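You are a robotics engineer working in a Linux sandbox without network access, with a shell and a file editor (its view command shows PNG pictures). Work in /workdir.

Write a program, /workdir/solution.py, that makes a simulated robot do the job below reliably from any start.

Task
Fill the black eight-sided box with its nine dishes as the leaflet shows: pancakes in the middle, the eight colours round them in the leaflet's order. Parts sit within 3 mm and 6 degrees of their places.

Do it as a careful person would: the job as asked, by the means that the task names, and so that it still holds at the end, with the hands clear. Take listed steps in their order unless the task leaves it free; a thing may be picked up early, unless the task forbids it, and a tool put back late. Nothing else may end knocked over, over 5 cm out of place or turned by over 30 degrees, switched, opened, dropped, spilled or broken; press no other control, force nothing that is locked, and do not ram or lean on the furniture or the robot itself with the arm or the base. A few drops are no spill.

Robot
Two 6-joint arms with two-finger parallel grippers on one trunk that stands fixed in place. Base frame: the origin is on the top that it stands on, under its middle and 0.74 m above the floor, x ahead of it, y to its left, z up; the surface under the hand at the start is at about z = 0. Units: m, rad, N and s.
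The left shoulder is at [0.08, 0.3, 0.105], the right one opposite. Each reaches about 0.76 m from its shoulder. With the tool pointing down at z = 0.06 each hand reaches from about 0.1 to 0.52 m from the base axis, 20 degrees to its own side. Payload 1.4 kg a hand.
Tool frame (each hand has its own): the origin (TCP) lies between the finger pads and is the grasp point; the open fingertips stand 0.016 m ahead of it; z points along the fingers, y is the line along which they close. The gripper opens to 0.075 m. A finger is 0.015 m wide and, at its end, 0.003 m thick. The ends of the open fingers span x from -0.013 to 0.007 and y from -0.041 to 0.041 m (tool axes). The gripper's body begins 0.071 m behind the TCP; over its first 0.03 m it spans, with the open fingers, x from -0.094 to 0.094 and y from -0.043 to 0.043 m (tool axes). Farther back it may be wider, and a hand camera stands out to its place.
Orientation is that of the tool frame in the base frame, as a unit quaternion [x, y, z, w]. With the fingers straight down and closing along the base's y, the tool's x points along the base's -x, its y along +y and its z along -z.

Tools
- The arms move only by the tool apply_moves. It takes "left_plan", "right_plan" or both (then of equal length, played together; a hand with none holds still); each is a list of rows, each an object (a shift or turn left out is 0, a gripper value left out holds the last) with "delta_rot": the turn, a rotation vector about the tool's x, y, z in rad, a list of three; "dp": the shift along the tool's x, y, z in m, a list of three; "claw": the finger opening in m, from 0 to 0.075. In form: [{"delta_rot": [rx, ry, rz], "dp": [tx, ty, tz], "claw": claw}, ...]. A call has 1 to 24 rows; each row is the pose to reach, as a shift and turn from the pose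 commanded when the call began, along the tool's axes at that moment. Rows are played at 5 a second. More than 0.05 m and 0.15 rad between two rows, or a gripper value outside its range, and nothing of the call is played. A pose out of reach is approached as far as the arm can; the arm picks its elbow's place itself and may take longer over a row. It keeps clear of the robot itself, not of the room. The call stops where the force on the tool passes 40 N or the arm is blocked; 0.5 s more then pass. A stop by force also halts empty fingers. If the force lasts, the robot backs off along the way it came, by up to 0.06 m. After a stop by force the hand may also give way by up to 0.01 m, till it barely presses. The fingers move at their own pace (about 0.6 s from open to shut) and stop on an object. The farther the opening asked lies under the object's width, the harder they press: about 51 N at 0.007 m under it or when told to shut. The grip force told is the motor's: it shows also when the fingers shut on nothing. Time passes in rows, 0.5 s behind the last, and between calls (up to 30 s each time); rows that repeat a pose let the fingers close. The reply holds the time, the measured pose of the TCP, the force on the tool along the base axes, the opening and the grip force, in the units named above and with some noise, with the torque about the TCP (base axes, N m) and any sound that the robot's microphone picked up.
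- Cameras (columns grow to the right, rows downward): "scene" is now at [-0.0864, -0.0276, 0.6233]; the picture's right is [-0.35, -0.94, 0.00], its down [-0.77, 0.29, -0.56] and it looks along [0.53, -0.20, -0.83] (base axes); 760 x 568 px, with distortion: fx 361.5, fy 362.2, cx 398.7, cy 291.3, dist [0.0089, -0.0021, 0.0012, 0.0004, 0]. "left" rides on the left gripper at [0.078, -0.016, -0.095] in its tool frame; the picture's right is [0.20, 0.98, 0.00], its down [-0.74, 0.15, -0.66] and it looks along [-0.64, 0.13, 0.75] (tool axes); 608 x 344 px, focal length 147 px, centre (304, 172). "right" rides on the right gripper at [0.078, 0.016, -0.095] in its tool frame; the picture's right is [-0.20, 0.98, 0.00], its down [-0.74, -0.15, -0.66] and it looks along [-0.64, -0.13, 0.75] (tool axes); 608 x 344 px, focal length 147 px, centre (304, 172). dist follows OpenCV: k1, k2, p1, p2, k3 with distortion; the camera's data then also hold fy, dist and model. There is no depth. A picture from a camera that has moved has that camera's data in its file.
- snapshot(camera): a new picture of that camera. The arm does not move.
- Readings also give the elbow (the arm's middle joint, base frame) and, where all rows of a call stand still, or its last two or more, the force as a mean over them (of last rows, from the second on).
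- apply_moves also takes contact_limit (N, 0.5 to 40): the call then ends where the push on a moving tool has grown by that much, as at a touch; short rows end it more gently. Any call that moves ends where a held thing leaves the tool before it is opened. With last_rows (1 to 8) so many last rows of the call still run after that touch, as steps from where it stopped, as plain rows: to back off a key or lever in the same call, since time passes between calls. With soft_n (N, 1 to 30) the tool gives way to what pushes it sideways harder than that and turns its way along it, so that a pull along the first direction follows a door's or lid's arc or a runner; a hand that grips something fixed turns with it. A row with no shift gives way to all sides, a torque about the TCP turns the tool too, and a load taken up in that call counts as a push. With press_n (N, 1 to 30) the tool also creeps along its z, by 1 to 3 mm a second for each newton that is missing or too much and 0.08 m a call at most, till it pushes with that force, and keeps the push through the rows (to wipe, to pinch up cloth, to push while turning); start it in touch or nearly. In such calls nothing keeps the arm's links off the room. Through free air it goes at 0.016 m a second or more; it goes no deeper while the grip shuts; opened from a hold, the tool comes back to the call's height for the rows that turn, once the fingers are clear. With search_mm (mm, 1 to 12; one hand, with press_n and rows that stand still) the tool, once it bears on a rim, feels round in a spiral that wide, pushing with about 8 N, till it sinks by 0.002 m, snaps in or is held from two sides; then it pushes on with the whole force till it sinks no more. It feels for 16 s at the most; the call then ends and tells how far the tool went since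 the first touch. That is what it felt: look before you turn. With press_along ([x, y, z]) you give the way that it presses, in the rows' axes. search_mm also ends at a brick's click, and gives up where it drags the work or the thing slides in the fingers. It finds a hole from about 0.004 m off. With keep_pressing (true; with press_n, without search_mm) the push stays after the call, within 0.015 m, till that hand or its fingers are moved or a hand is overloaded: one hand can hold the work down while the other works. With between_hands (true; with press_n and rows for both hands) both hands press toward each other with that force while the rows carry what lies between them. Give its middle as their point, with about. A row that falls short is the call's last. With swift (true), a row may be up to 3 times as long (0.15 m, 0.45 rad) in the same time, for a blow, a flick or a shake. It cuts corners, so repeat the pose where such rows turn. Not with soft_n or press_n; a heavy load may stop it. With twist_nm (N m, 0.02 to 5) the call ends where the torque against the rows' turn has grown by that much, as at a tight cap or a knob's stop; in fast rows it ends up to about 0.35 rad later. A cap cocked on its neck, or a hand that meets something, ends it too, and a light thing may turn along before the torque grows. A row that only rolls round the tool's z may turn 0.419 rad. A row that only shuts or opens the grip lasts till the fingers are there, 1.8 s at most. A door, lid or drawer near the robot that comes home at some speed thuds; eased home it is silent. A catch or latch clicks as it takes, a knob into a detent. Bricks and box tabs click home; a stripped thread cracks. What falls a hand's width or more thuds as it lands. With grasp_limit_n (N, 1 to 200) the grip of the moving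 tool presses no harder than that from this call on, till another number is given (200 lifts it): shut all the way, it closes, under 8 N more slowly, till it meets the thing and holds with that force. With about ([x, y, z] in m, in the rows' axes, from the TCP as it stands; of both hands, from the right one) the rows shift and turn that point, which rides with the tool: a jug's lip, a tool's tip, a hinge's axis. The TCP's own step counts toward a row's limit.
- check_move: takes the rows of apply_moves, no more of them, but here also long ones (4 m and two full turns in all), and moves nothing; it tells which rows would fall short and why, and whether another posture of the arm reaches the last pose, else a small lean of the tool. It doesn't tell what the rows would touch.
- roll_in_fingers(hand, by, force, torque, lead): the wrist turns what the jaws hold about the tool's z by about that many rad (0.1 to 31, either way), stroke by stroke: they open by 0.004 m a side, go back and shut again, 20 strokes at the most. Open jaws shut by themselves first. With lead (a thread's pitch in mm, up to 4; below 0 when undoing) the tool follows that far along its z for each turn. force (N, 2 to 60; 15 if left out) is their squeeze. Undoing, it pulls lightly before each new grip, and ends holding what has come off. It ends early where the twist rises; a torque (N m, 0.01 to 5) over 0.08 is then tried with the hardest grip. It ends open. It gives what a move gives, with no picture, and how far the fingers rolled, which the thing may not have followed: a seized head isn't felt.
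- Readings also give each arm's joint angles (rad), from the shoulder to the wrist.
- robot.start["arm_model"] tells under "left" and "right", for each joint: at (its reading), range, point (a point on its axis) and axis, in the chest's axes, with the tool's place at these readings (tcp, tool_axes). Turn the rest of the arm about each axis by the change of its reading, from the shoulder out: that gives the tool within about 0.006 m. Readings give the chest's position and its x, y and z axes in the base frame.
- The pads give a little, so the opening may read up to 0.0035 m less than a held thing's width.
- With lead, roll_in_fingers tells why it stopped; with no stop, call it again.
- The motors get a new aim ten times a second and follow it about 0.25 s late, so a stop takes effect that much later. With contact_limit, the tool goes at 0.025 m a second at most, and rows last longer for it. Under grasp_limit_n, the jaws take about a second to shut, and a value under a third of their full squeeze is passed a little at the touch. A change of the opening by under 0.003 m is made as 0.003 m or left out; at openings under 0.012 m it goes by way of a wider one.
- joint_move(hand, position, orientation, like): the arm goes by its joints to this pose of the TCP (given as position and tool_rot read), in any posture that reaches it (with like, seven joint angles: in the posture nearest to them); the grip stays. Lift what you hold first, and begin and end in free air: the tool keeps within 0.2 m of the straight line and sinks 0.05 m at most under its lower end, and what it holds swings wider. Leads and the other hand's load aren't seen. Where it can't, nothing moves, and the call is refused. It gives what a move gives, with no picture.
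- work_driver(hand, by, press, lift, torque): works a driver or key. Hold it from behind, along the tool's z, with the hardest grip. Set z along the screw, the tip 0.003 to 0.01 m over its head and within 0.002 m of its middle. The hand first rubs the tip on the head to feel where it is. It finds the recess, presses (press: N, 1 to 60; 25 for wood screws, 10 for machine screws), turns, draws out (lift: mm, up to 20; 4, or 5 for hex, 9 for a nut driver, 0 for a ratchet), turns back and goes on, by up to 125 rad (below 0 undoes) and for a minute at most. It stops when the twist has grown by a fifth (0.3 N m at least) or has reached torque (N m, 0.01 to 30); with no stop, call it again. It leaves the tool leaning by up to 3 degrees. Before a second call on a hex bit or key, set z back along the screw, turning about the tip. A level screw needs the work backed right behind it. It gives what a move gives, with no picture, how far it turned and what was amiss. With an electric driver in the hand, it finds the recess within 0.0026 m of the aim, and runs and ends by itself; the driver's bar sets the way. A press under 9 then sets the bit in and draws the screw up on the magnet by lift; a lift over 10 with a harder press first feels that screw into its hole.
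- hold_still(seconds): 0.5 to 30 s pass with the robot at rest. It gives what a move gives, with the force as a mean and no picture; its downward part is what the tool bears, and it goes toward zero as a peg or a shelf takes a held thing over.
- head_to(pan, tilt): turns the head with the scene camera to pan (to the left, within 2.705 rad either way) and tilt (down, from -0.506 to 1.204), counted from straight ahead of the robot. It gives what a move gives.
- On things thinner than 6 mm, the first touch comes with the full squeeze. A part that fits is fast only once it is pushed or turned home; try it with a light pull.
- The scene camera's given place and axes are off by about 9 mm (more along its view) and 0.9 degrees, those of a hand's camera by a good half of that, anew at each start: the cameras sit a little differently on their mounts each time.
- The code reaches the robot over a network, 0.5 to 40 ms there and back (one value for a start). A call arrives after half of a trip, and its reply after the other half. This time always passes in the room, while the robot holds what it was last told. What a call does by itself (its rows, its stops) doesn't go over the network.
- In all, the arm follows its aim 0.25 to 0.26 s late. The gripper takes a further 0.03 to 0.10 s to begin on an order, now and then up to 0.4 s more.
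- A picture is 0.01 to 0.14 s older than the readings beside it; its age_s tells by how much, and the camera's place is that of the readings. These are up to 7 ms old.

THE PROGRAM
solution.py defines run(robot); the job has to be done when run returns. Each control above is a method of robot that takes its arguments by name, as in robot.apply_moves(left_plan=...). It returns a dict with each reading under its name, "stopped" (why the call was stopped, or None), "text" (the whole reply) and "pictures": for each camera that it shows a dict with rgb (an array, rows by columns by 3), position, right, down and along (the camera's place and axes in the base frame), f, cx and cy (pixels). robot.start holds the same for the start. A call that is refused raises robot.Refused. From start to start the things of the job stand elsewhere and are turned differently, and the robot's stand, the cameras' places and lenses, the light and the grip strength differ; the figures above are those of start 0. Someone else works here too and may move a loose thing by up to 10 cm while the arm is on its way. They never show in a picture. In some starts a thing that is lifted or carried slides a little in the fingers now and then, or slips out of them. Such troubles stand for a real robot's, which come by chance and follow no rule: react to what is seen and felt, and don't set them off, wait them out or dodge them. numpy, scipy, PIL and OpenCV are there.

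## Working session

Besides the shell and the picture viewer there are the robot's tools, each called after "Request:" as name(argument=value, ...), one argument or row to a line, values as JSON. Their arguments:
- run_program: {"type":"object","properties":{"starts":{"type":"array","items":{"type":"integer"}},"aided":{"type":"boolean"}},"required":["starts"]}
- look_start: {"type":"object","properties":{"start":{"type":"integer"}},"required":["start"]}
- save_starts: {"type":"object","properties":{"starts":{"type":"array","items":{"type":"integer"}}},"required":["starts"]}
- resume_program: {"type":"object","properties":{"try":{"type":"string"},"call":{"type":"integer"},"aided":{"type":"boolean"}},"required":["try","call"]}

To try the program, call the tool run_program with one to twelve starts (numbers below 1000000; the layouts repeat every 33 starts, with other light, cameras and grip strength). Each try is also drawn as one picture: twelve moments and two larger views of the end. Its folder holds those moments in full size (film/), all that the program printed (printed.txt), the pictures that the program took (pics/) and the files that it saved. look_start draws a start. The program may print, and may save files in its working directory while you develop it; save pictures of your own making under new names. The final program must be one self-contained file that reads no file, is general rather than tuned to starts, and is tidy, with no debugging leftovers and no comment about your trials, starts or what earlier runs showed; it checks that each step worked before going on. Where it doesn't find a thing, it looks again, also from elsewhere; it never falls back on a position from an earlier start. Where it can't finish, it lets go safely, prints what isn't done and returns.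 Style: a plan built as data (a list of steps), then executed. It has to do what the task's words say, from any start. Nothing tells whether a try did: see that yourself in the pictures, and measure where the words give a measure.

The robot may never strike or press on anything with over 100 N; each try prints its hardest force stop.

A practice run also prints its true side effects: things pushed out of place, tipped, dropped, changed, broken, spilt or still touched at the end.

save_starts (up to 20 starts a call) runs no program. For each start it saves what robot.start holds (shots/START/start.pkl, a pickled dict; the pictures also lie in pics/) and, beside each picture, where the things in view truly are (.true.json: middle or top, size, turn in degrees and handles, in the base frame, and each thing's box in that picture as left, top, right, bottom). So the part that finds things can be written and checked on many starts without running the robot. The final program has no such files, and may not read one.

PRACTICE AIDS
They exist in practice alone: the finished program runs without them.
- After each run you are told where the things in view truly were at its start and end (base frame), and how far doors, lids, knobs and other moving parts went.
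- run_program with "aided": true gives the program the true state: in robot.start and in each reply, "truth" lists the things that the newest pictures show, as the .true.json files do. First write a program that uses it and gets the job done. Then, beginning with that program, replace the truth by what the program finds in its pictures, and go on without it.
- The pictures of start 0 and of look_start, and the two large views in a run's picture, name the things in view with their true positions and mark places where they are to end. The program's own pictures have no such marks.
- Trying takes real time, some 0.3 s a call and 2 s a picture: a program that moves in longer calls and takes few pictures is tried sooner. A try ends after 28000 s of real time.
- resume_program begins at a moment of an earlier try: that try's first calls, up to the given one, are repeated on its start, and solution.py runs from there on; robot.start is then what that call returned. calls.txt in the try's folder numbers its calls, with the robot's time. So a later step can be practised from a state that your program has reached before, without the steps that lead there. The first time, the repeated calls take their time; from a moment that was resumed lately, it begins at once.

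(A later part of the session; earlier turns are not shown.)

```bash
cd /workdir && cat src/d_arm.py && cat src/z_debug.py
```

```text
# ---------------------------------------------------------------- arms

DOWN = np.diag([-1.0, 1.0, -1.0, 1.0])


class Arm:
    """Brings a tool to true poses.

    The joints stick and trail their aims. So each aim leads by the lag that the joint has shown,
    and last errors are trimmed with as few joints as will do.
    """
    LAG = np.array([3.5, 9, 8, 4, 6, 5]) / 1000
    SCATTER = np.array([2, 3, 3, 2, 2.5, 2.5]) / 1000
    SUBSETS = [list(s) for n in range(1, 7) for s in itertools.combinations(range(6), n)]

    def __init__(self, robot, world, hand):
        self.robot, self.world, self.hand, self.chain = robot, world, hand, world.chain[hand]
        self.lag = {1: self.LAG.copy(), -1: -self.LAG}
        self.aim, self.claw = None, OPEN

    @property
    def joints(self):
        return self.world.joints[self.hand]

    def tool(self):
        return self.world.where(self.hand)

    def read(self, reply):
        q = np.array(reply[self.hand + '_joint angles'])[Chain.JOINTS]
        T, J = self.chain.forward(q)
        miss = at(inv(T), reply[self.hand + '_position'])
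        self.world.moved(self.hand, q + J[:3].T @ np.linalg.solve(J[:3] @ J[:3].T + 0.003 * np.eye(3), miss))
        self.world.width[self.hand] = reply[self.hand + '_width']

    def solve(self, T, margin=0.08):
        """The joint readings at which the tool truly has this pose, or None."""
        base, offsets, wrist, play = (self.world.value[self.hand, part] for part in ('base', 'offsets', 'wrist', 'play'))
        T = inv(base) @ T @ inv(wrist @ play)
        bearing, distance = self.chain.polar(T)
        roll, sign = wrap(bearing - yaw_of(T @ DOWN)), self.chain.axes[0, 2]
        if not 0.1 < distance < 0.53 or abs(roll) > 2.3:
            return None
        q = self.chain.inverse(T, np.array([sign * bearing, 0.5, 1.4, 1.2, np.pi / 2, sign * roll]))
        if q is None:
            return None
        q = q - offsets
        room = np.minimum(q - self.chain.limits[:, 0], self.chain.limits[:, 1] - q).min()
        return q if room > margin and q[2] + offsets[2] > 0.27 + margin else None

    def play(self, aims):
        """Send joint aims as rows. After a stop the commanded pose is unknown and is set afresh."""
        for first in range(0, len(aims), 24):
            part = np.clip(aims[first:first + 24], self.chain.limits[:, 0] + 0.005, self.chain.limits[:, 1] - 0.005)
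            back = inv(self.chain.forward(self.aim)[0])
            rows = [twist(back @ self.chain.forward(aim)[0]) for aim in part]
            rows = [{'dp': row[:3].tolist(), 'delta_rot': row[3:].tolist(), 'claw': self.claw} for row in rows]
            reply = self.robot.apply_moves(**{self.hand + '_plan': rows})
            self.read(reply)
            self.aim = part[-1]
            if reply['stopped'] or np.abs(self.aim - self.joints).max() > 0.08:
                self.aim = None
                raise Trouble(f"the {self.hand} arm stopped: {reply['stopped'] or 'it fell short'}")

    def ready(self):
        if self.aim is None:
            T = raised(self.chain.forward(self.joints)[0], 0.002)
            like = np.insert(self.joints, 2, 0.0).tolist()
            turned = Rotation.from_matrix(T[:3, :3]).as_quat().tolist()
            self.read(self.robot.joint_move(hand=self.hand, position=T[:3, 3].tolist(), orientation=turned, like=like))
            self.aim = self.chain.inverse(T, self.joints)

    def lead(self, q, way):
        return q + np.where(way > 0, self.lag[1], self.lag[-1])

    def move(self, aims, way):
        """Play aims, and learn the lag of the joints that went the given way."""
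        before = self.joints
        self.play(aims + aims[-1:] * 2)
        for sign, lag in self.lag.items():
            went = (sign * way > 0) & (sign * (self.joints - before) > 0.003)
            lag[went] += 0.15 * np.clip(self.aim - self.joints - lag, -0.006, 0.006)[went]

    def go(self, T, pace=0.03):
        """Go to a pose in a straight line that bends round the arm's base, at so many m a row."""
        self.ready()
        start, end = self.joints, self.solve(T, 0.02)
        if end is None:
            raise Trouble(f'the {self.hand} arm does not reach')
        A, B = self.chain.forward(start)[0], self.chain.forward(end)[0]
        nearest = min(self.chain.polar(A)[1], self.chain.polar(B)[1], 0.22)
        size = np.linalg.norm(B[:3, 3] - A[:3, 3]) / pace, np.abs(end - start).sum() / (4.5 * pace)
        shares = np.linspace(0, 1, int(1.25 * max(size)) + 2)[1:]
        aims, aim, last, way = [], self.aim, start, np.zeros(6)
        for share in shares - 0.25 * np.sin(2 * np.pi * shares) / (2 * np.pi):
            q = start + share * (end - start)
            C = pose(self.chain.forward(q)[0][:3, :3], A[:3, 3] + share * (B[:3, 3] - A[:3, 3]))
            bearing, distance = self.chain.polar(C)
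            C[:2, 3] += max(0, nearest - distance) * np.array([np.cos(bearing), np.sin(bearing)])
            straight = self.chain.inverse(C, q)
            q = q if straight is None else straight
            way = np.where(np.abs(q - last) > 0.002, q - last, way)
            last = np.where(np.abs(q - last) > 0.002, q, last)
            aim = np.where(way != 0, self.lead(q, way), aim)
            aims.append(aim)
        self.move(aims, way)

    def miss(self, T, point):
        """The tool's error against a pose, and its rates, as shifts of a dish about this point."""
        tool = self.world.estimate(self.hand)
        weights = np.array([1, 1, 0.6, 0.025, 0.025, 0.04])
        rates = adjoint(inv(point)) @ tool.rates[:, self.world.rows[self.hand, 'offsets']]
        return weights * twist(inv(tool.pose @ point) @ T @ point), weights[:, None] * rates

    def trim(self, T, point, tolerance, tries=6):
        """Nudge joints till the readings put the tool at this pose. Tells if it had to move."""
        self.ready()
        for attempt in range(tries):
            error, J = self.miss(T, point)
            if np.linalg.norm(error) < tolerance:
                return attempt > 0
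            scatter = (J * J).sum(0) * self.SCATTER ** 2
            best, step = np.inf, None
            for subset in self.SUBSETS:
                change = np.linalg.lstsq(J[:, subset], error, rcond=None)[0]
                change = np.sign(change) * np.maximum(np.abs(change), 0.003)
                cost = np.sum((error - J[:, subset] @ change) ** 2) + scatter[subset].sum()
                if cost < best:
                    best, step = cost, np.zeros(6)
                    step[subset] = change
            step *= min(1, 0.04 / np.abs(step).max())
            aim = self.lead(self.joints + step, step)
            stuck = (np.sign(step) * (aim - self.aim) < 0.002) & (np.abs(self.aim - self.joints) < 0.025)
            aim = np.where(stuck, self.aim + 0.002 * np.sign(step), aim)
            self.move([np.where(step != 0, aim, self.aim)], step)
        return True

    def grip(self, claw, rows=4):
        """Set the fingers' opening, and tell what it has become."""
        self.ready()
        self.claw = claw
        self.play([self.aim] * rows)
        return self.world.width[self.hand]




# ---------------------------------------------------------------- development only
import pickle, time, traceback
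np.set_printoptions(precision=2, suppress=True, linewidth=200)
LOG, TRUTH, COUNT = [], {}, dict(calls=0, pics=0, t=0.0)
TRUE_NAMES = {'eight-sided lacquer box': 'box', 'tray of five dishes': 'left tray', 'tray of four dishes': 'right tray'}


def note(*words):
    LOG.append(('note', '[%d %.0fs] ' % (COUNT['calls'], COUNT['t']) + ' '.join(map(str, words))))


class Spy:
    def __init__(self, robot):
        self.robot, self.start, self.Refused = robot, robot.start, robot.Refused

    def __getattr__(self, name):
        def call(**kw):
            COUNT['calls'] += 1
            reply = getattr(self.robot, name)(**kw)
            COUNT['t'] = reply.get('t', COUNT['t'])
            COUNT['pics'] += name == 'snapshot'
            TRUTH.clear()
            for t in reply.get('truth') or []:
                TRUTH[TRUE_NAMES.get(t['name'], t['name'].replace(' dish', ''))] = t
            if reply.get('stopped'):
                note('STOPPED', reply['stopped'], '|', reply.get('text', '')[:300])
            LOG.append(('call', COUNT['calls'], name, kw, {k: v for k, v in reply.items() if k not in ('pictures', 'text')}))
            return reply
        return call


def wrap_method(cls, name, after=None, before=None):
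    inner = getattr(cls, name)
    def outer(self, *a, **kw):
        memo = before(self, *a, **kw) if before else None
        out = inner(self, *a, **kw)
        if after:
            after(self, memo, out, *a, **kw)
        return out
    setattr(cls, name, outer)


def state(w):
    return dict(misses=dict(w.misses), vacated=list(w.vacated), value=dict(w.value), carrier=dict(w.carrier), lost=set(w.lost), joints=dict(w.joints), width=dict(w.width), cov=w.cov.astype(np.float32))


FITS = []
plain_fit = fit
def fit(*a, **kw):
    FITS[:] = [plain_fit(*a, **kw)] + FITS[:2]
    return FITS[0]


def before_measure(w, camera, name, found):
    noise = np.linalg.inv(found.information) + np.diag(w.floor(name) ** 2)
    guess, J = w.seen_from(camera, name)
    miss = twist(inv(guess) @ found.pose) + found.rest
    chi = miss @ np.linalg.solve(J @ w.cov @ J.T + noise, miss)
    if chi > 30 and name in SHAPES:
        note('  UPSET', name, w.carrier[name], 'q %.2f chi %.0f' % (found.quality, chi), miss * [1e3, 1e3, 1e3, 57, 57, 57])
    LOG.append(('measure', COUNT['calls'], camera, name, found.quality, chi, miss, np.sqrt(np.diag(noise)), found.length))


def after_observe(w, memo, out, view, camera, wanted=(), most=4):
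    LOG.append(('seen', COUNT['calls'], camera, {n: w.where(n) for n in w.known() + list(HANDS)}, dict(TRUTH), out, dict(w.carrier)))


wrap_method(World, 'measure', before=before_measure)
wrap_method(World, 'track', after=lambda w, m, out, view, camera, name, *a, **kw: out or note('  no fit', camera, name, ['%.2f' % f.quality for f in FITS[:3 if a and a[0] else 1]], '%.0f' % FITS[0].length))
wrap_method(World, 'observe', after_observe, lambda w, view, camera, wanted=(), most=4: LOG.append(('state', COUNT['calls'], camera, wanted, state(w))))
wrap_method(World, 'search', after=lambda w, m, out, view, camera: note('search', camera, 'still lost', sorted(w.lost)))
wrap_method(Arm, 'move', before=lambda a, aims, way: (a.joints, a.aim), after=lambda a, m, out, aims, way: LOG.append(('move', COUNT['calls'], a.hand, m[0], m[1], np.array(aims), way, a.joints)))
wrap_method(Job, 'steer', before=lambda *a, **kw: COUNT['calls'], after=lambda j, m, out, hand, goal, point, tol, *a, **kw: note('  steer %.1f/%.1f' % (out * 1e3, tol * 1e3), j.arms[hand].miss(goal(), point())[0] * 1e3, 'calls', COUNT['calls'] - m))
wrap_method(Job, 'pick', before=lambda j, name, hand, grasp: note('PICK', name, hand, 'lean %.0f' % np.degrees(lean_of(grasp @ DOWN)), 'at', j.world.where(name)[:3, 3] * 1e3))
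wrap_method(Job, 'lower', before=lambda j, name, hand, target, stages: note('LOWER', name, j.world.in_box(target(0)), target(0)[:2, 3] * 1e3, 'in hand', twist(inv(grasps(SHAPES[name])[0]) @ inv(j.world.value[name]))[:3] * 1e3, 'lean %.1f' % np.degrees(lean_of(j.world.value[name] @ DOWN))))
wrap_method(World, 'lose', before=lambda w, *names: names and note('  LOSE', names))
wrap_method(Arm, 'grip', after=lambda a, m, out, *x: note('  grip', a.claw, out))
wrap_method(Job, 'release', after=lambda j, m, out, name, hand: note('RELEASED', name, j.world.carrier[name], np.array(j.planner.error(name)) * [1e3, 1e3, 57.3], j.planner.seated(name)))
wrap_method(Job, 'calibrate', after=lambda j, m, out, hand, over: note('CAL', hand, 'offsets', j.world.value[hand, 'offsets'] * 1e3, 'base', twist(j.world.value[hand, 'base']) * 1e3, 'mount', twist(inv(j.world.mount[hand]) @ j.world.value[hand, 'mount']) * 1e3))
plain_init = Trouble.__init__
def noisy_init(self, *a):
    note('TROUBLE', *a)
    plain_init(self, *a)
Trouble.__init__ = noisy_init
plain_run = run


def run(robot):
    t0, c0 = time.time(), time.process_time()
    LOG.append(('start', robot.start))
    try:
        plain_run(Spy(robot))
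    except Exception:
        note(traceback.format_exc())
        print(traceback.format_exc()[-150:])
    print(COUNT, 'real %.0f cpu %.0f' % (time.time() - t0, time.process_time() - c0), 'troubles', sum('TROUBLE' in e[1] for e in LOG if e[0] == 'note'))
    open('notes.txt', 'w').write('\n'.join(e[1] for e in LOG if e[0] == 'note') + '\n')
    pickle.dump(LOG, open('log.pkl', 'wb'))
```

```bash
cd /workdir && sed -n 1,420p src/e_job.py
```

```text
# ---------------------------------------------------------------- the job

# The leaflet's steps. The dishes of one step may go in any order.
PLAN = [
    ('survey', DISHES),
    ('fill', ('red pepper', 'red cabbage', 'beef', 'carrot')),
    ('fill', ('black mushroom', 'radish', 'egg yolk', 'cucumber')),
    ('check', RING),
    ('fill', ('pancake',)),
    ('check', DISHES),
]
SETBACKS = 12

# Places to look from, and to wait at: bearing and distance from the arm's base, and the hand's roll.
OUTLOOKS = [('right', -35, 0.27, 0), ('right', -10, 0.3, 75), ('right', 20, 0.26, 0), ('right', 55, 0.28, 0),
            ('right', 35, 0.31, -75), ('right', -50, 0.3, -60), ('left', -35, 0.33, 0), ('left', -45, 0.25, 60)]
REST = {'left': (10, 0.3, 0), 'right': (-25, 0.28, 0)}


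@lru_cache(maxsize=None)
def grasps(shape):
    """Tool poses in a dish's frame that close across two parallel walls, the upright ones first.

    The fingers stand a little off the middle, so that their slanted backs clear the next dish in the box.
    """
    yaws = np.arange(0, 2 * np.pi, min(shape.period, np.pi)) + np.pi / 2
    tips = [flat(z=shape.top - GRIP_DEPTH, yaw=yaw) @ DOWN for yaw in yaws]
    return [tip @ flat(aside) @ pose(turn([0, -np.radians(tilt), 0])) @ flat(*-FINGERTIP)
            for tilt, aside in ((0, 0.004), (8, 0.002), (15, 0.0)) for tip in tips]


def finger_prints(tool, claw, top):
    """The outlines of both fingers as far as they reach below this height."""
    rise = np.clip(top - at(tool, FINGERTIP)[2], 0, 0.03)
    back, thick = -0.0035 - rise, 0.003 + 0.18 * rise
    corners = np.array([[0.0075, 0], [0.0075, thick], [back, thick], [back, 0]]) + [0, claw / 2]
    return [footprint(corners * [1, side], tool, FINGERTIP[2] - rise / 2) for side in (1, -1)]


def carried(T):
    return raised(T, CARRY_HEIGHT - min(T[2, 3], CARRY_HEIGHT - 0.02))


class Planner:
    """Chooses how to take each dish and where to put it."""

    def __init__(self, world, arms):
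        self.world, self.arms = world, arms

    def first_cell(self):
        """Which cell is the carrot's: the far one, unless the dishes in the box say otherwise."""
        votes = [round(-yaw_of(self.world.where('box')) / BOX.period) % 8]
        for index, name in enumerate(RING):
            if name in self.world.known() and self.world.carrier[name] == 'box':
                T = self.world.value[name]
                cell = round(yaw_of(T) / BOX.period)
                if np.linalg.norm((inv(flat(yaw=cell * BOX.period)) @ T)[:2, 3] - [CELL_RADIUS, 0]) < 0.006:
                    votes += [(cell + index) % 8] * 2
        return np.bincount(votes).argmax()

    def cell(self, name, out=0.0):
        """A dish's place in the table's frame, or a place so much farther out."""
        if name == 'pancake':
            return self.world.where('box') @ flat(z=BOX_FLOOR)
        return self.world.where('box') @ CELLS[self.first_cell() - RING.index(name)] @ flat(out)

    def error(self, name):
        """How far a dish is from its place: level shift, height, and turn."""
        off = inv(self.cell(name)) @ self.world.where(name)
        return np.hypot(*off[:2, 3]), abs(off[2, 3]), max(abs(wrap(yaw_of(off), SHAPES[name].period)), lean_of(off))

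    def seated(self, name):
        if name not in self.world.known() or self.world.carrier[name] != 'box':
            return False
        return np.all(self.error(name) < np.array([0.0022, 0.002, np.radians(4)]))

    def obstacles(self, name):
        """The outlines and heights of the box and of the standing dishes other than this one."""
        names = [n for n in self.world.known(('box',) + DISHES) if n != name and self.world.carrier[n] not in HANDS]
        return [(self.world.outline(n), self.world.where(n)[2, 3] + SHAPES[n].top) for n in names]

    @staticmethod
    def opening(tool, obstacles):
        """The widest opening at which the fingers stand clear of the obstacles, or None."""
        near = [(o, top) for o, top in obstacles
                if top > at(tool, FINGERTIP)[2] - 0.001 and outside(o, tool[:2, 3]) < 0.07]
        for claw, room in ((OPEN, 0.004), (0.069, 0.003), (0.064, 0.001)):
            if all(gap(finger, o) > room for o, top in near for finger in finger_prints(tool, claw, top)):
                return claw
        return None

    def feasible(self, hand, T, grasp, obstacles, margin=0.08):
        """Whether a hand can take or leave a dish at this pose with this grasp."""
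        reaches = all(self.arms[hand].solve(place @ grasp, margin) is not None for place in (carried(T), T))
        return reaches and self.opening(T @ grasp, obstacles) is not None

    def strain(self, hand, tool):
        """Orders grasps by their lean, and then by the wrist's roll."""
        roll = wrap(self.arms[hand].chain.polar(tool)[0] - yaw_of(tool @ DOWN))
        return 30 * lean_of(tool @ DOWN) + abs(roll)

    def seating(self, name, grasp, margin=0.08):
        """The turn about the upright with which the right hand can seat a dish held so, or None."""
        cell, obstacles = self.cell(name), self.obstacles(name)
        turns = [flat(yaw=yaw) for yaw in np.arange(0, 2 * np.pi - 0.01, SHAPES[name].period)]
        turns.sort(key=lambda T: self.strain('right', cell @ T @ grasp))
        return next((T for T in turns if self.feasible('right', cell @ T, grasp, obstacles, margin)), None)

    def spots(self, name):
        """Free poses for a dish on the trays: roomy ones near it and well in reach come first."""
        shape, here, obstacles, found = SHAPES[name], self.world.where(name), self.obstacles(name), []
        for floor in self.world.tray_floors():
            grid = np.mgrid[-0.12:0.12:0.006, -0.12:0.12:0.006].reshape(2, -1).T + floor.mean(0)
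            grid = grid[outside(floor, grid) < -0.02]
            stretch = np.linalg.norm(grid - self.arms['right'].chain.points[0, :2], axis=1)
            effort = np.linalg.norm(grid - here[:2, 3], axis=1) + 3 * np.maximum(np.abs(stretch - 0.27) - 0.1, 0)
            for yaw in np.arange(0, shape.period, np.pi / 12):
                own = footprint(shape.outline, flat(yaw=yaw))
                room = 0.003 - outside(floor, grid[:, None] + own).max(1, initial=-1)
                for outline, _ in obstacles:
                    room = np.minimum(room, gap(own, outline, grid))
                cost = effort - 20 * np.minimum(room, 0.012)
                found += [(cost[i], *grid[i], yaw) for i in np.nonzero((room > 0.005) & (stretch < 0.46))[0]]
        found.sort()
        return (flat(x, y, TRAY_FLOOR, yaw) for _, x, y, yaw in found[:300] + found[300::11])

    def stopovers(self, name):
        """The spots from which the right hand can take a dish on to its cell."""
        obstacles = self.obstacles(name)
        onward = [g for g in grasps(SHAPES[name]) if self.seating(name, g) is not None]
        return (spot for spot in (self.spots(name) if onward else ())
                if any(self.strain('right', spot @ g) < 1.8 and self.feasible('right', spot, g, obstacles) for g in onward))

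    def takes(self, name, hand):
        """The grasps with which a hand can take a dish where it is, the easiest first."""
        obstacles, here = self.obstacles(name), self.world.where(name)
        found = [g for g in grasps(SHAPES[name]) if self.feasible(hand, here, g, obstacles)]
        return sorted(found, key=lambda g: self.strain(hand, here @ g))

    def direct(self, name):
        """A hand and a grasp that take a dish straight to its cell, or None."""
        return next((('right', g) for g in self.takes(name, 'right') if self.seating(name, g) is not None), None)

    def relay(self, name):
        """A hand and a grasp that take a dish to a stopover, or None."""
        obstacles = self.obstacles(name)
        for hand in reversed(HANDS):
            takes = self.takes(name, hand)
            for spot in self.stopovers(name) if takes else ():
                for grasp in takes:
                    if self.feasible(hand, spot, grasp, obstacles):
                        return hand, grasp
        return None

    def spot_for(self, name, hand, grasp):
        """Where to put down a dish that is held so: at a stopover if there is one."""
        obstacles = self.obstacles(name)
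        spots = itertools.chain(self.stopovers(name), self.spots(name))
        return next((spot for spot in spots if self.feasible(hand, spot, grasp, obstacles, 0.05)), None)


class Job:
    def __init__(self, robot):
        self.robot, self.world = robot, World(robot.start)
        self.arms = {hand: Arm(robot, self.world, hand) for hand in HANDS}
        self.planner = Planner(self.world, self.arms)
        self.calibrated, self.view, self.origin = set(), None, None
        self.random = np.random.default_rng(0)

    # ---- moving about

    def outlook(self, hand, bearing, distance, roll, height=0.125):
        """A pose high over the table, leaning as little as the arm allows."""
        arm = self.arms[hand]
        frame = flat(*arm.chain.points[0, :2], 0, np.radians(bearing)) @ flat(distance, 0, height)
        poses = (frame @ pose(turn([0, -lean, 0])) @ flat(yaw=np.radians(roll)) @ DOWN for lean in (0, 0.15, 0.3, 0.45))
        return next(T for T in poses if arm.solve(T) is not None)

    def overlook(self, hand, name, aside=0.0, out=0.0, roll=0.0):
        """Bring a hand high over a thing."""
        bearing, distance = self.arms[hand].chain.polar(self.world.where(name))
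        self.travel(hand, self.outlook(hand, np.degrees(bearing) + aside, np.clip(distance + out, 0.22, 0.36), roll))

    def held(self, hand):
        return next((name for name in self.world.known(DISHES) if self.world.carrier[name] == hand), None)

    def rise(self, hand):
        """Lift the fingers, and what they hold, straight up over the dishes."""
        arm, name = self.arms[hand], self.held(hand)
        low = self.world.where(name)[2, 3] if name else at(arm.tool(), FINGERTIP)[2] - 0.02
        if low < CARRY_HEIGHT - 0.008:
            poses = (raised(arm.tool(), share * (CARRY_HEIGHT - low)) for share in (1, 0.85, 0.7, 0.5))
            arm.go(next((T for T in poses if arm.solve(T, 0.02) is not None), arm.tool()), 0.012)

    def travel(self, hand, T):
        """Go over the dishes to a pose, with the other hand out of the way."""
        other = HANDS[hand == 'left']
        if np.linalg.norm(self.arms[other].tool()[:2, 3] - T[:2, 3]) < 0.3:
            self.rest(other)
        self.rise(hand)
        self.arms[hand].go(T)

    def rest(self, hand):
        self.rise(hand)
        self.arms[hand].go(self.outlook(hand, *REST[hand]))

    # ---- looking

    def look(self, camera, *wanted, most=4):
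        self.view = View(self.robot.snapshot(camera=camera)['pictures'][camera])
        return self.world.observe(self.view, camera, wanted, most)

    def watch(self, hand, *wanted):
        """Take a picture that has to show the wanted things."""
        self.insist(wanted, self.look(hand, *wanted))

    def insist(self, wanted, seen):
        unseen = set(wanted) - seen
        if unseen:
            self.world.lose(*(name for name in unseen if self.world.carrier[name] not in HANDS))
            raise Trouble('lost sight of: ' + ', '.join(sorted(unseen)))

    def scan(self, camera, *wanted):
        """Look at all that a picture shows, and search it for what is lost. Tells what was seen."""
        seen = self.look(camera, *wanted, most=len(SHAPES))
        if camera in HANDS:
            self.world.review(self.view, camera, seen)
        lost = set(self.world.lost)
        self.world.search(self.view, camera)
        return (seen - lost) | (lost - self.world.lost)

    def calibrate(self, hand, over):
        """Learn the errors of an arm and its camera from views of the fingers and of known things."""
        for aside, out, roll, claw in ((0, 0.03, 0, OPEN), (10, -0.03, 70, 0.055), (-10, 0.03, -70, 0.03), (0, 0, 0, OPEN)):
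            self.arms[hand].claw = claw
            self.overlook(hand, over, aside, out, roll)
            view = View(self.robot.snapshot(camera=hand)['pictures'][hand])
            fingers = self.world.track(view, hand, hand)
            if self.world.observe(view, hand, ('box', over), most=6) and fingers:
                self.calibrated.add(hand)
        if hand not in self.calibrated:
            raise Trouble(f'the {hand} camera shows nothing known')

    def find(self, *names):
        """Search for lost things from where the hands are, from above, and then from place to place."""
        def missing():
            return self.world.lost.intersection(names)

        for hand in reversed(HANDS):
            if missing() and hand in self.calibrated:
                self.rise(hand)
                self.scan(hand)
        for hand, *place in OUTLOOKS:
            if missing():
                self.scan('scene')
            if missing() and hand not in self.calibrated and self.world.known():
                self.calibrate(hand, min(self.world.known(), key=lambda n: self.arms[hand].chain.polar(self.world.where(n))[1]))
            if missing():
                self.travel(hand, self.outlook(hand, *place + self.random.uniform(-1, 1, 3) * [8, 0.02, 20]))
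                if hand in self.calibrated:
                    self.scan(hand)
        return not missing()

    def require(self, *names):
        if not self.find(*names):
            raise Trouble('cannot find: ' + ', '.join(sorted(self.world.lost & set(names))))

    # ---- handling a dish

    def steer(self, hand, goal, point, tolerance, wanted, pace=0.006, rounds=4):
        """Bring the tool to a pose that is reckoned anew from each picture. Tells the last error."""
        arm = self.arms[hand]
        arm.go(goal(), pace)
        error = np.linalg.norm(arm.miss(goal(), point())[0])
        for _ in range(rounds):
            if error < 0.005:
                arm.trim(goal(), point(), 0.8 * tolerance)
            self.watch(hand, *wanted)
            error = np.linalg.norm(arm.miss(goal(), point())[0])
            if not tolerance < error < 0.005:
                break
        return error

    def pick(self, name, hand, grasp):
        arm, world, planner = self.arms[hand], self.world, self.planner
        arm.claw = planner.opening(world.where(name) @ grasp, planner.obstacles(name))
        self.travel(hand, carried(world.where(name)) @ grasp)
        planned = world.where(name)
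        self.insist([name], self.scan(hand, name))
        if not world.faces_right(self.view, hand, name):
            world.lose(name)
            raise Trouble(f'the {name} faces another way')
        if np.any(np.abs(twist(inv(planned) @ world.where(name))) > spread(8, 8)):
            raise Trouble(f'the {name} has moved')
        claw = planner.opening(world.where(name) @ grasp, planner.obstacles(name))
        if claw is None:
            raise Trouble(f'no room for the fingers at the {name}')
        arm.claw, room = claw, (claw - WEDGE_LENGTH) / 2
        for height, tolerance in ((GRIP_DEPTH + 0.007, 0.35 * room), (0.0, 0.0014)):
            error = self.steer(hand, lambda: raised(world.where(name), height) @ grasp, lambda: inv(grasp),
                               tolerance, [name], 0.012)
            if error > max(0.7 * room, 0.003):
                raise Trouble(f'the fingers did not get round the {name}')
        width = arm.grip(SHUT, 5)
        if abs(width - HOLDING) > 0.004:
            arm.grip(claw)
            raise Trouble(f'the grip on the {name} reads {width * 1000:.0f} mm')
        if world.on_tray(name):
            world.vacated.append(world.outline(name))
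        self.origin = world.where(name)
        T = inv(arm.tool()) @ self.origin
        world.put(name, hand, pose(inv(grasp)[:3, :3], [T[0, 3], 0, T[2, 3]]), spread(0.8, 0.9))
        self.rise(hand)
        self.watch(hand, name)

    def lower(self, name, hand, target, stages):
        """Carry the held dish over a target and let it down by stages: height, way outwards, tolerance."""
        world = self.world
        wanted = [name, 'box'] if world.in_box(target(0)) else [name]
        self.travel(hand, carried(target(stages[0][1])) @ inv(world.value[name]))
        self.insist(wanted, self.scan(hand, *wanted))
        own = footprint(SHAPES[name].outline, target(0), SHAPES[name].top)
        for other in world.known(DISHES):
            if other != name and gap(own, world.outline(other)) < -0.003:
                raise Trouble(f'the {other} is in the way of the {name}')
        for height, out, tolerance in stages:
            world.loosen(name, spread(0.2, 0.4))
            error = self.steer(hand, lambda: raised(target(out), height) @ inv(world.value[name]),
                               lambda: world.value[name], tolerance, wanted, rounds=4 if height > 0.005 else 2)
            if error > max(2 * tolerance, 0.0025):
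                raise Trouble(f'the {name} does not go down')

    def release(self, name, hand):
        arm, world = self.arms[hand], self.world
        T = world.where(name)
        arm.grip(0.065)
        world.stand(name, T, spread(1, 0.25, 1.5, 0.4))
        self.rise(hand)
        if world.carrier[name] == 'box':
            world.loosen('box', spread(0.5, 0, 0.4, 0))
        self.watch(hand, name)

    def set_aside(self, name, hand):
        spot = self.planner.spot_for(name, hand, inv(self.world.value[name]))
        if spot is None:
            return self.put_back(name, hand)
        self.lower(name, hand, lambda out: spot, [(0.012, 0, 0.002), (0.001, 0, 0.0015)])
        return self.release(name, hand)

    def put_back(self, name, hand):
        """Let the held dish down where it was taken, till it stands or the arm stops."""
        grasp = inv(self.world.value[name])
        self.travel(hand, carried(self.origin) @ grasp)
        with suppress(Trouble):
            self.arms[hand].go(raised(self.origin, 0.002) @ grasp, 0.005)
        self.release(name, hand)

    def deliver(self, name, hand):
        """Seat the held dish, or put it down where it can be taken in a way that allows that."""
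        turned = self.planner.seating(name, inv(self.world.value[name]), 0.04) if hand == 'right' else None
        if turned is None:
            return self.set_aside(name, hand)
        stages = [(WEDGE_TOP + 0.002, 0.003, 0.0012), (BOX_TOP - BOX_FLOOR + 0.001, -0.0004, 0.001), (0.0013, 0, 0.0012)]
        self.lower(name, hand, lambda out: self.planner.cell(name, out) @ turned, stages)
        return self.release(name, hand)

    def advance(self, names):
        """Take the next step towards the box with one of these dishes."""
        self.require('box')
        for hand in HANDS:
            if self.held(hand):
                return self.deliver(self.held(hand), hand)
        self.require(*names)
        waiting = [name for name in names if not self.planner.seated(name)]
        moves = ((name, choose(name)) for choose in (self.planner.direct, self.planner.relay) for name in waiting)
        for name, (hand, grasp) in (move for move in moves if move[1]):
            return self.pick(name, hand, grasp) if hand in self.calibrated else self.calibrate(hand, name)
        for name in waiting:
            self.overlook('right', name)
            self.scan('right')
        if waiting:
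            raise Trouble('no way to the box for: ' + ', '.join(waiting))

    def recover(self):
        """Note what the fingers have lost, put back what they hold out of sight, and lift both hands clear."""
        for hand, arm in self.arms.items():
            name = self.held(hand)
            if name and arm.grip(SHUT) < HOLDING - 0.008:
                self.world.lose(name)
                arm.claw = 0.065
            self.rise(hand)
            if self.held(hand) and name not in self.look(hand, name):
                self.put_back(name, hand)

    # ---- the plan's steps

    def survey(self, names):
        self.require('box')
        self.calibrate('right', 'box')
        self.find(*names)

    def fill(self, names):
        for _ in range(12 * len(names)):
            if all(self.planner.seated(name) for name in names):
                return
            self.advance(names)
        raise Trouble('the dishes do not stay in their places')

    def check(self, names):
        """Look at the whole box afresh, from more sides if need be, and put right what is not in its place."""
        self.require('box')
        for name in self.world.known(names):
            self.world.loosen(name, spread(0.4, 0.2, 0.6, 0.2))
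        unseen = set(names)
        for roll in (0, 70, -70):
            if unseen:
                self.overlook('right', 'box', roll=roll)
                unseen -= self.scan('right', 'box', *self.world.known(names))
        self.world.lose(*unseen)
        self.fill(names)
```

```bash
cd /workdir && sed -n 421,900p src/e_job.py
```

```text
    def perform(self, step, names):
        """Carry out a step of the plan, and take it up again after each setback."""
        for setbacks in itertools.count():
            try:
                if setbacks:
                    self.recover()
                return getattr(self, step)(names)
            except (Trouble, self.robot.Refused):
                if setbacks == SETBACKS:
                    raise

    def withdraw(self):
        """Put down what is still held, and take the hands clear."""
        for hand in sorted(self.calibrated):
            with suppress(Trouble, self.robot.Refused):
                if self.held(hand):
                    self.put_back(self.held(hand), hand)
            with suppress(Trouble, self.robot.Refused):
                self.rest(hand)


def run(robot):
    job = Job(robot)
    try:
        for step, names in PLAN:
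            job.perform(step, names)
    except (Trouble, robot.Refused) as trouble:
        undone = [name for name in DISHES if not job.planner.seated(name)]
        print(f"Gave up: {trouble}. Not seen in place: {', '.join(undone) or 'none'}.")
    job.withdraw()
```

```bash
cd /workdir && cat tmp/replay.py && cat tmp/new.py && cat tmp/verdict.py && cat tmp/ed.py && cat tmp/show.py && ls runs | tail -15
```

```text
# replays each logged picture from its logged state with the present code; lists upsets and losses that the truth does not bear out
exec(open('/workdir/tmp/new.py').read())
pm=World.measure;ev=[]
def measure(w,camera,name,found):
    noise=np.linalg.inv(found.information)+np.diag(w.floor(name)**2);guess,J=w.seen_from(camera,name);miss=twist(inv(guess)@found.pose)+found.rest
    chi=miss@np.linalg.solve(J@w.cov@J.T+noise,miss)
    if chi>30 and name in SHAPES and w.carrier[name] not in HANDS: ev.append('UPSET %s %s q%.2f chi%.0f %s'%(name,w.carrier[name],found.quality,chi,(miss*[1e3,1e3,1e3,57,57,57]).round()))
    pm(w,camera,name,found)
World.measure=measure
for arg in sys.argv[1:]:
    run,a,b=(arg.split(':')+['0','9999'])[:3];run='runs/'+run.replace('_','_start');L=loadlog(run)
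    for e in L:
        if e[0]=='state' and int(a)<=e[1]<=int(b) and e[2]!='scene':
            w=restore(L,e);v=View(picture(run,e[1]));ev.clear();lost=set(w.lost)
            seen=w.observe(v,e[2],e[3],10);l1=w.lost-lost;w.review(v,e[2],seen)
            if ev or w.lost-lost or set(e[3])-seen: print(run[5:],e[1],'lost',l1,'by colour',w.lost-lost-l1,'unseen',set(e[3])-seen,*ev)
import sys,os,pickle,json,time,glob; os.chdir('/workdir')
for f in sorted(glob.glob('src/[a-y]_*.py')): exec(compile(open(f).read(),f,'exec'))
np.set_printoptions(precision=2,suppress=True,linewidth=220)
def allthings(i):
    d={}
    for j in ([i,i+33] if i<3 else [i]):
        for c in ['scene','left','right']:
            for t in json.load(open(f'shots/{j}/pics/000_{c}.true.json'))['things']: d[t['name'].replace(' dish','') if t['name'].endswith(' dish') else t['name']]=t
    return d
def save(name,im): cv2.imwrite('tmp/'+name+'.png',im[...,::-1])
def draw(view,bodies,scale=3,crop=None,gain=1.2):
    im=cv2.resize(np.clip(view.rgb*gain,0,255).astype(np.uint8),None,fx=scale,fy=scale,interpolation=cv2.INTER_CUBIC)
    for i in range(len(bodies)):
        E=Edges(view,[bodies[i]]+bodies[:i]+bodies[i+1:])
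        if E.length:
            for m in E.middle[E.gain>=.5]: cv2.circle(im,tuple(np.round(((m+.5)*scale-.5)*16).astype(int)),12,(255,0,255),-1,cv2.LINE_AA,4)
    if crop: im=im[crop[1]*scale:crop[3]*scale,crop[0]*scale:crop[2]*scale]
    return im
from PIL import Image
def loadlog(run): return pickle.load(open(run+'/log.pkl','rb'))
def picture(run,call,cam):
    p=json.load(open(f'{run}/pics/{call:03d}_{cam}.json'));p=dict(p.get('camera',p)) if isinstance(p.get('camera'),dict) else p
    p['rgb']=np.array(Image.open(f'{run}/pics/{call:03d}_{cam}.png').convert('RGB'));return p
def restore(L,e):
    w=World(L[0][1]);s=e[4]
    w.misses=dict(s.get('misses',{n:dict.fromkeys(DISHES,0.1) for n in DISHES}));w.vacated=s.get('vacated',[]);w.value=dict(s['value']);w.carrier=dict(s['carrier']);w.lost=set(s['lost']);w.joints=dict(s['joints']);w.width=dict(s['width']);w.cov=s['cov'].astype(float)
    w.cov+=np.eye(len(w.cov))*1e-11
    return w
def picture(run,call,cam=None):
    calls=[int(l.split()[0]) for l in open(run+'/calls.txt') if 'snapshot' in l]
    files=sorted((f for f in glob.glob(run+'/pics/*.png') if not os.path.basename(f).startswith('000')),key=lambda f:int(os.path.basename(f).split('_')[0]))
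    f=files[calls.index(call)]
    p=json.load(open(f[:-4]+'.json'));p['rgb']=np.array(Image.open(f).convert('RGB'));p['file']=f;return p
# summary of runs from their notes
import sys,glob,re
for r in sorted(glob.glob('runs/%s_*'%sys.argv[1]),key=lambda r:int(r.split('start')[1])):
    try: N=open(r+'/notes.txt').read().split('\n')
    except Exception: print(r,'no notes');continue
    print(r,'picks',sum('PICK' in l for l in N),'nofit',sum('no fit' in l for l in N),N[-2][:60] if len(N)>1 else '')
    for l in N:
        if re.search('TROUBLE|UPSET|STOPPED|LOSE|Error',l): print('    ',l[:150])
def sub(f,a,b,n=1):
    s=open(f).read(); assert s.count(a)>=1,(f,a); assert n==0 or s.count(a)==n,(f,a,s.count(a)); open(f,'w').write(s.replace(a,b))
def between(f,a,b,new):
    s=open(f).read(); i=s.index(a); j=s.index(b,i) if b else len(s); open(f,'w').write(s[:i]+new+s[j:])
A,B,C,D,E,Z=['/workdir/src/'+n+'.py' for n in 'a_base b_vision c_world d_arm e_job z_debug'.split()]
exec(open('/workdir/tmp/new.py').read())
ims=[]
for arg in sys.argv[1:]:
    run,c=arg.split(':');run=glob.glob('runs/'+run.replace('_','_start'))[0];c=int(c);L=loadlog(run)
    e=next(e for e in L if e[0]=='state' and e[1]==c)
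    w=restore(L,e);v=View(picture(run,c));B={k:b for k,b in w.bodies(e[2]).items() if b[0].gain.max()>0};seen=w.observe(v,e[2],e[3]);print(c,e[3],seen,'blur %.2f'%v.blur)
    B.update({k:b for k,b in w.bodies(e[2]).items() if b[0].gain.max()>0})
    sc=3 if len(sys.argv)<=3 else 2
    im=draw(v,list(B.values()),sc,gain=1.1) if e[2]!='scene' else draw(v,list(B.values()),2,gain=1.1)
    if e[2]!='scene': im=im[:sc*260,sc*90:sc*518]
    else: im=cv2.resize(im,(sc*428,sc*260))
    ims.append(im)
if len(ims)<=2: save('a',np.vstack(ims))
else:
    if len(ims)%2: ims.append(ims[0]*0)
    save('a',np.vstack([np.hstack(ims[k:k+2]) for k in range(0,len(ims),2)]))
008_start1
008_start13
008_start21
008_start3
008_start8
009_start10
009_start11
009_start12
009_start14
009_start15
009_start16
009_start4
009_start5
009_start7
009_start9
```

```bash
cd /workdir && export OMP_NUM_THREADS=1 && python3 tmp/show.py 009_9:290 009_10:243 009_7:403 009_15:511
```

```text
290 ('box', 'egg yolk') {'pancake', 'egg yolk'} blur 1.01
243 ('box', 'egg yolk') {'pancake', 'egg yolk'} blur 0.99
403 ('box', 'pancake') {'pancake'} blur 1.03
511 ('box', 'pancake') {'pancake'} blur 1.01
```

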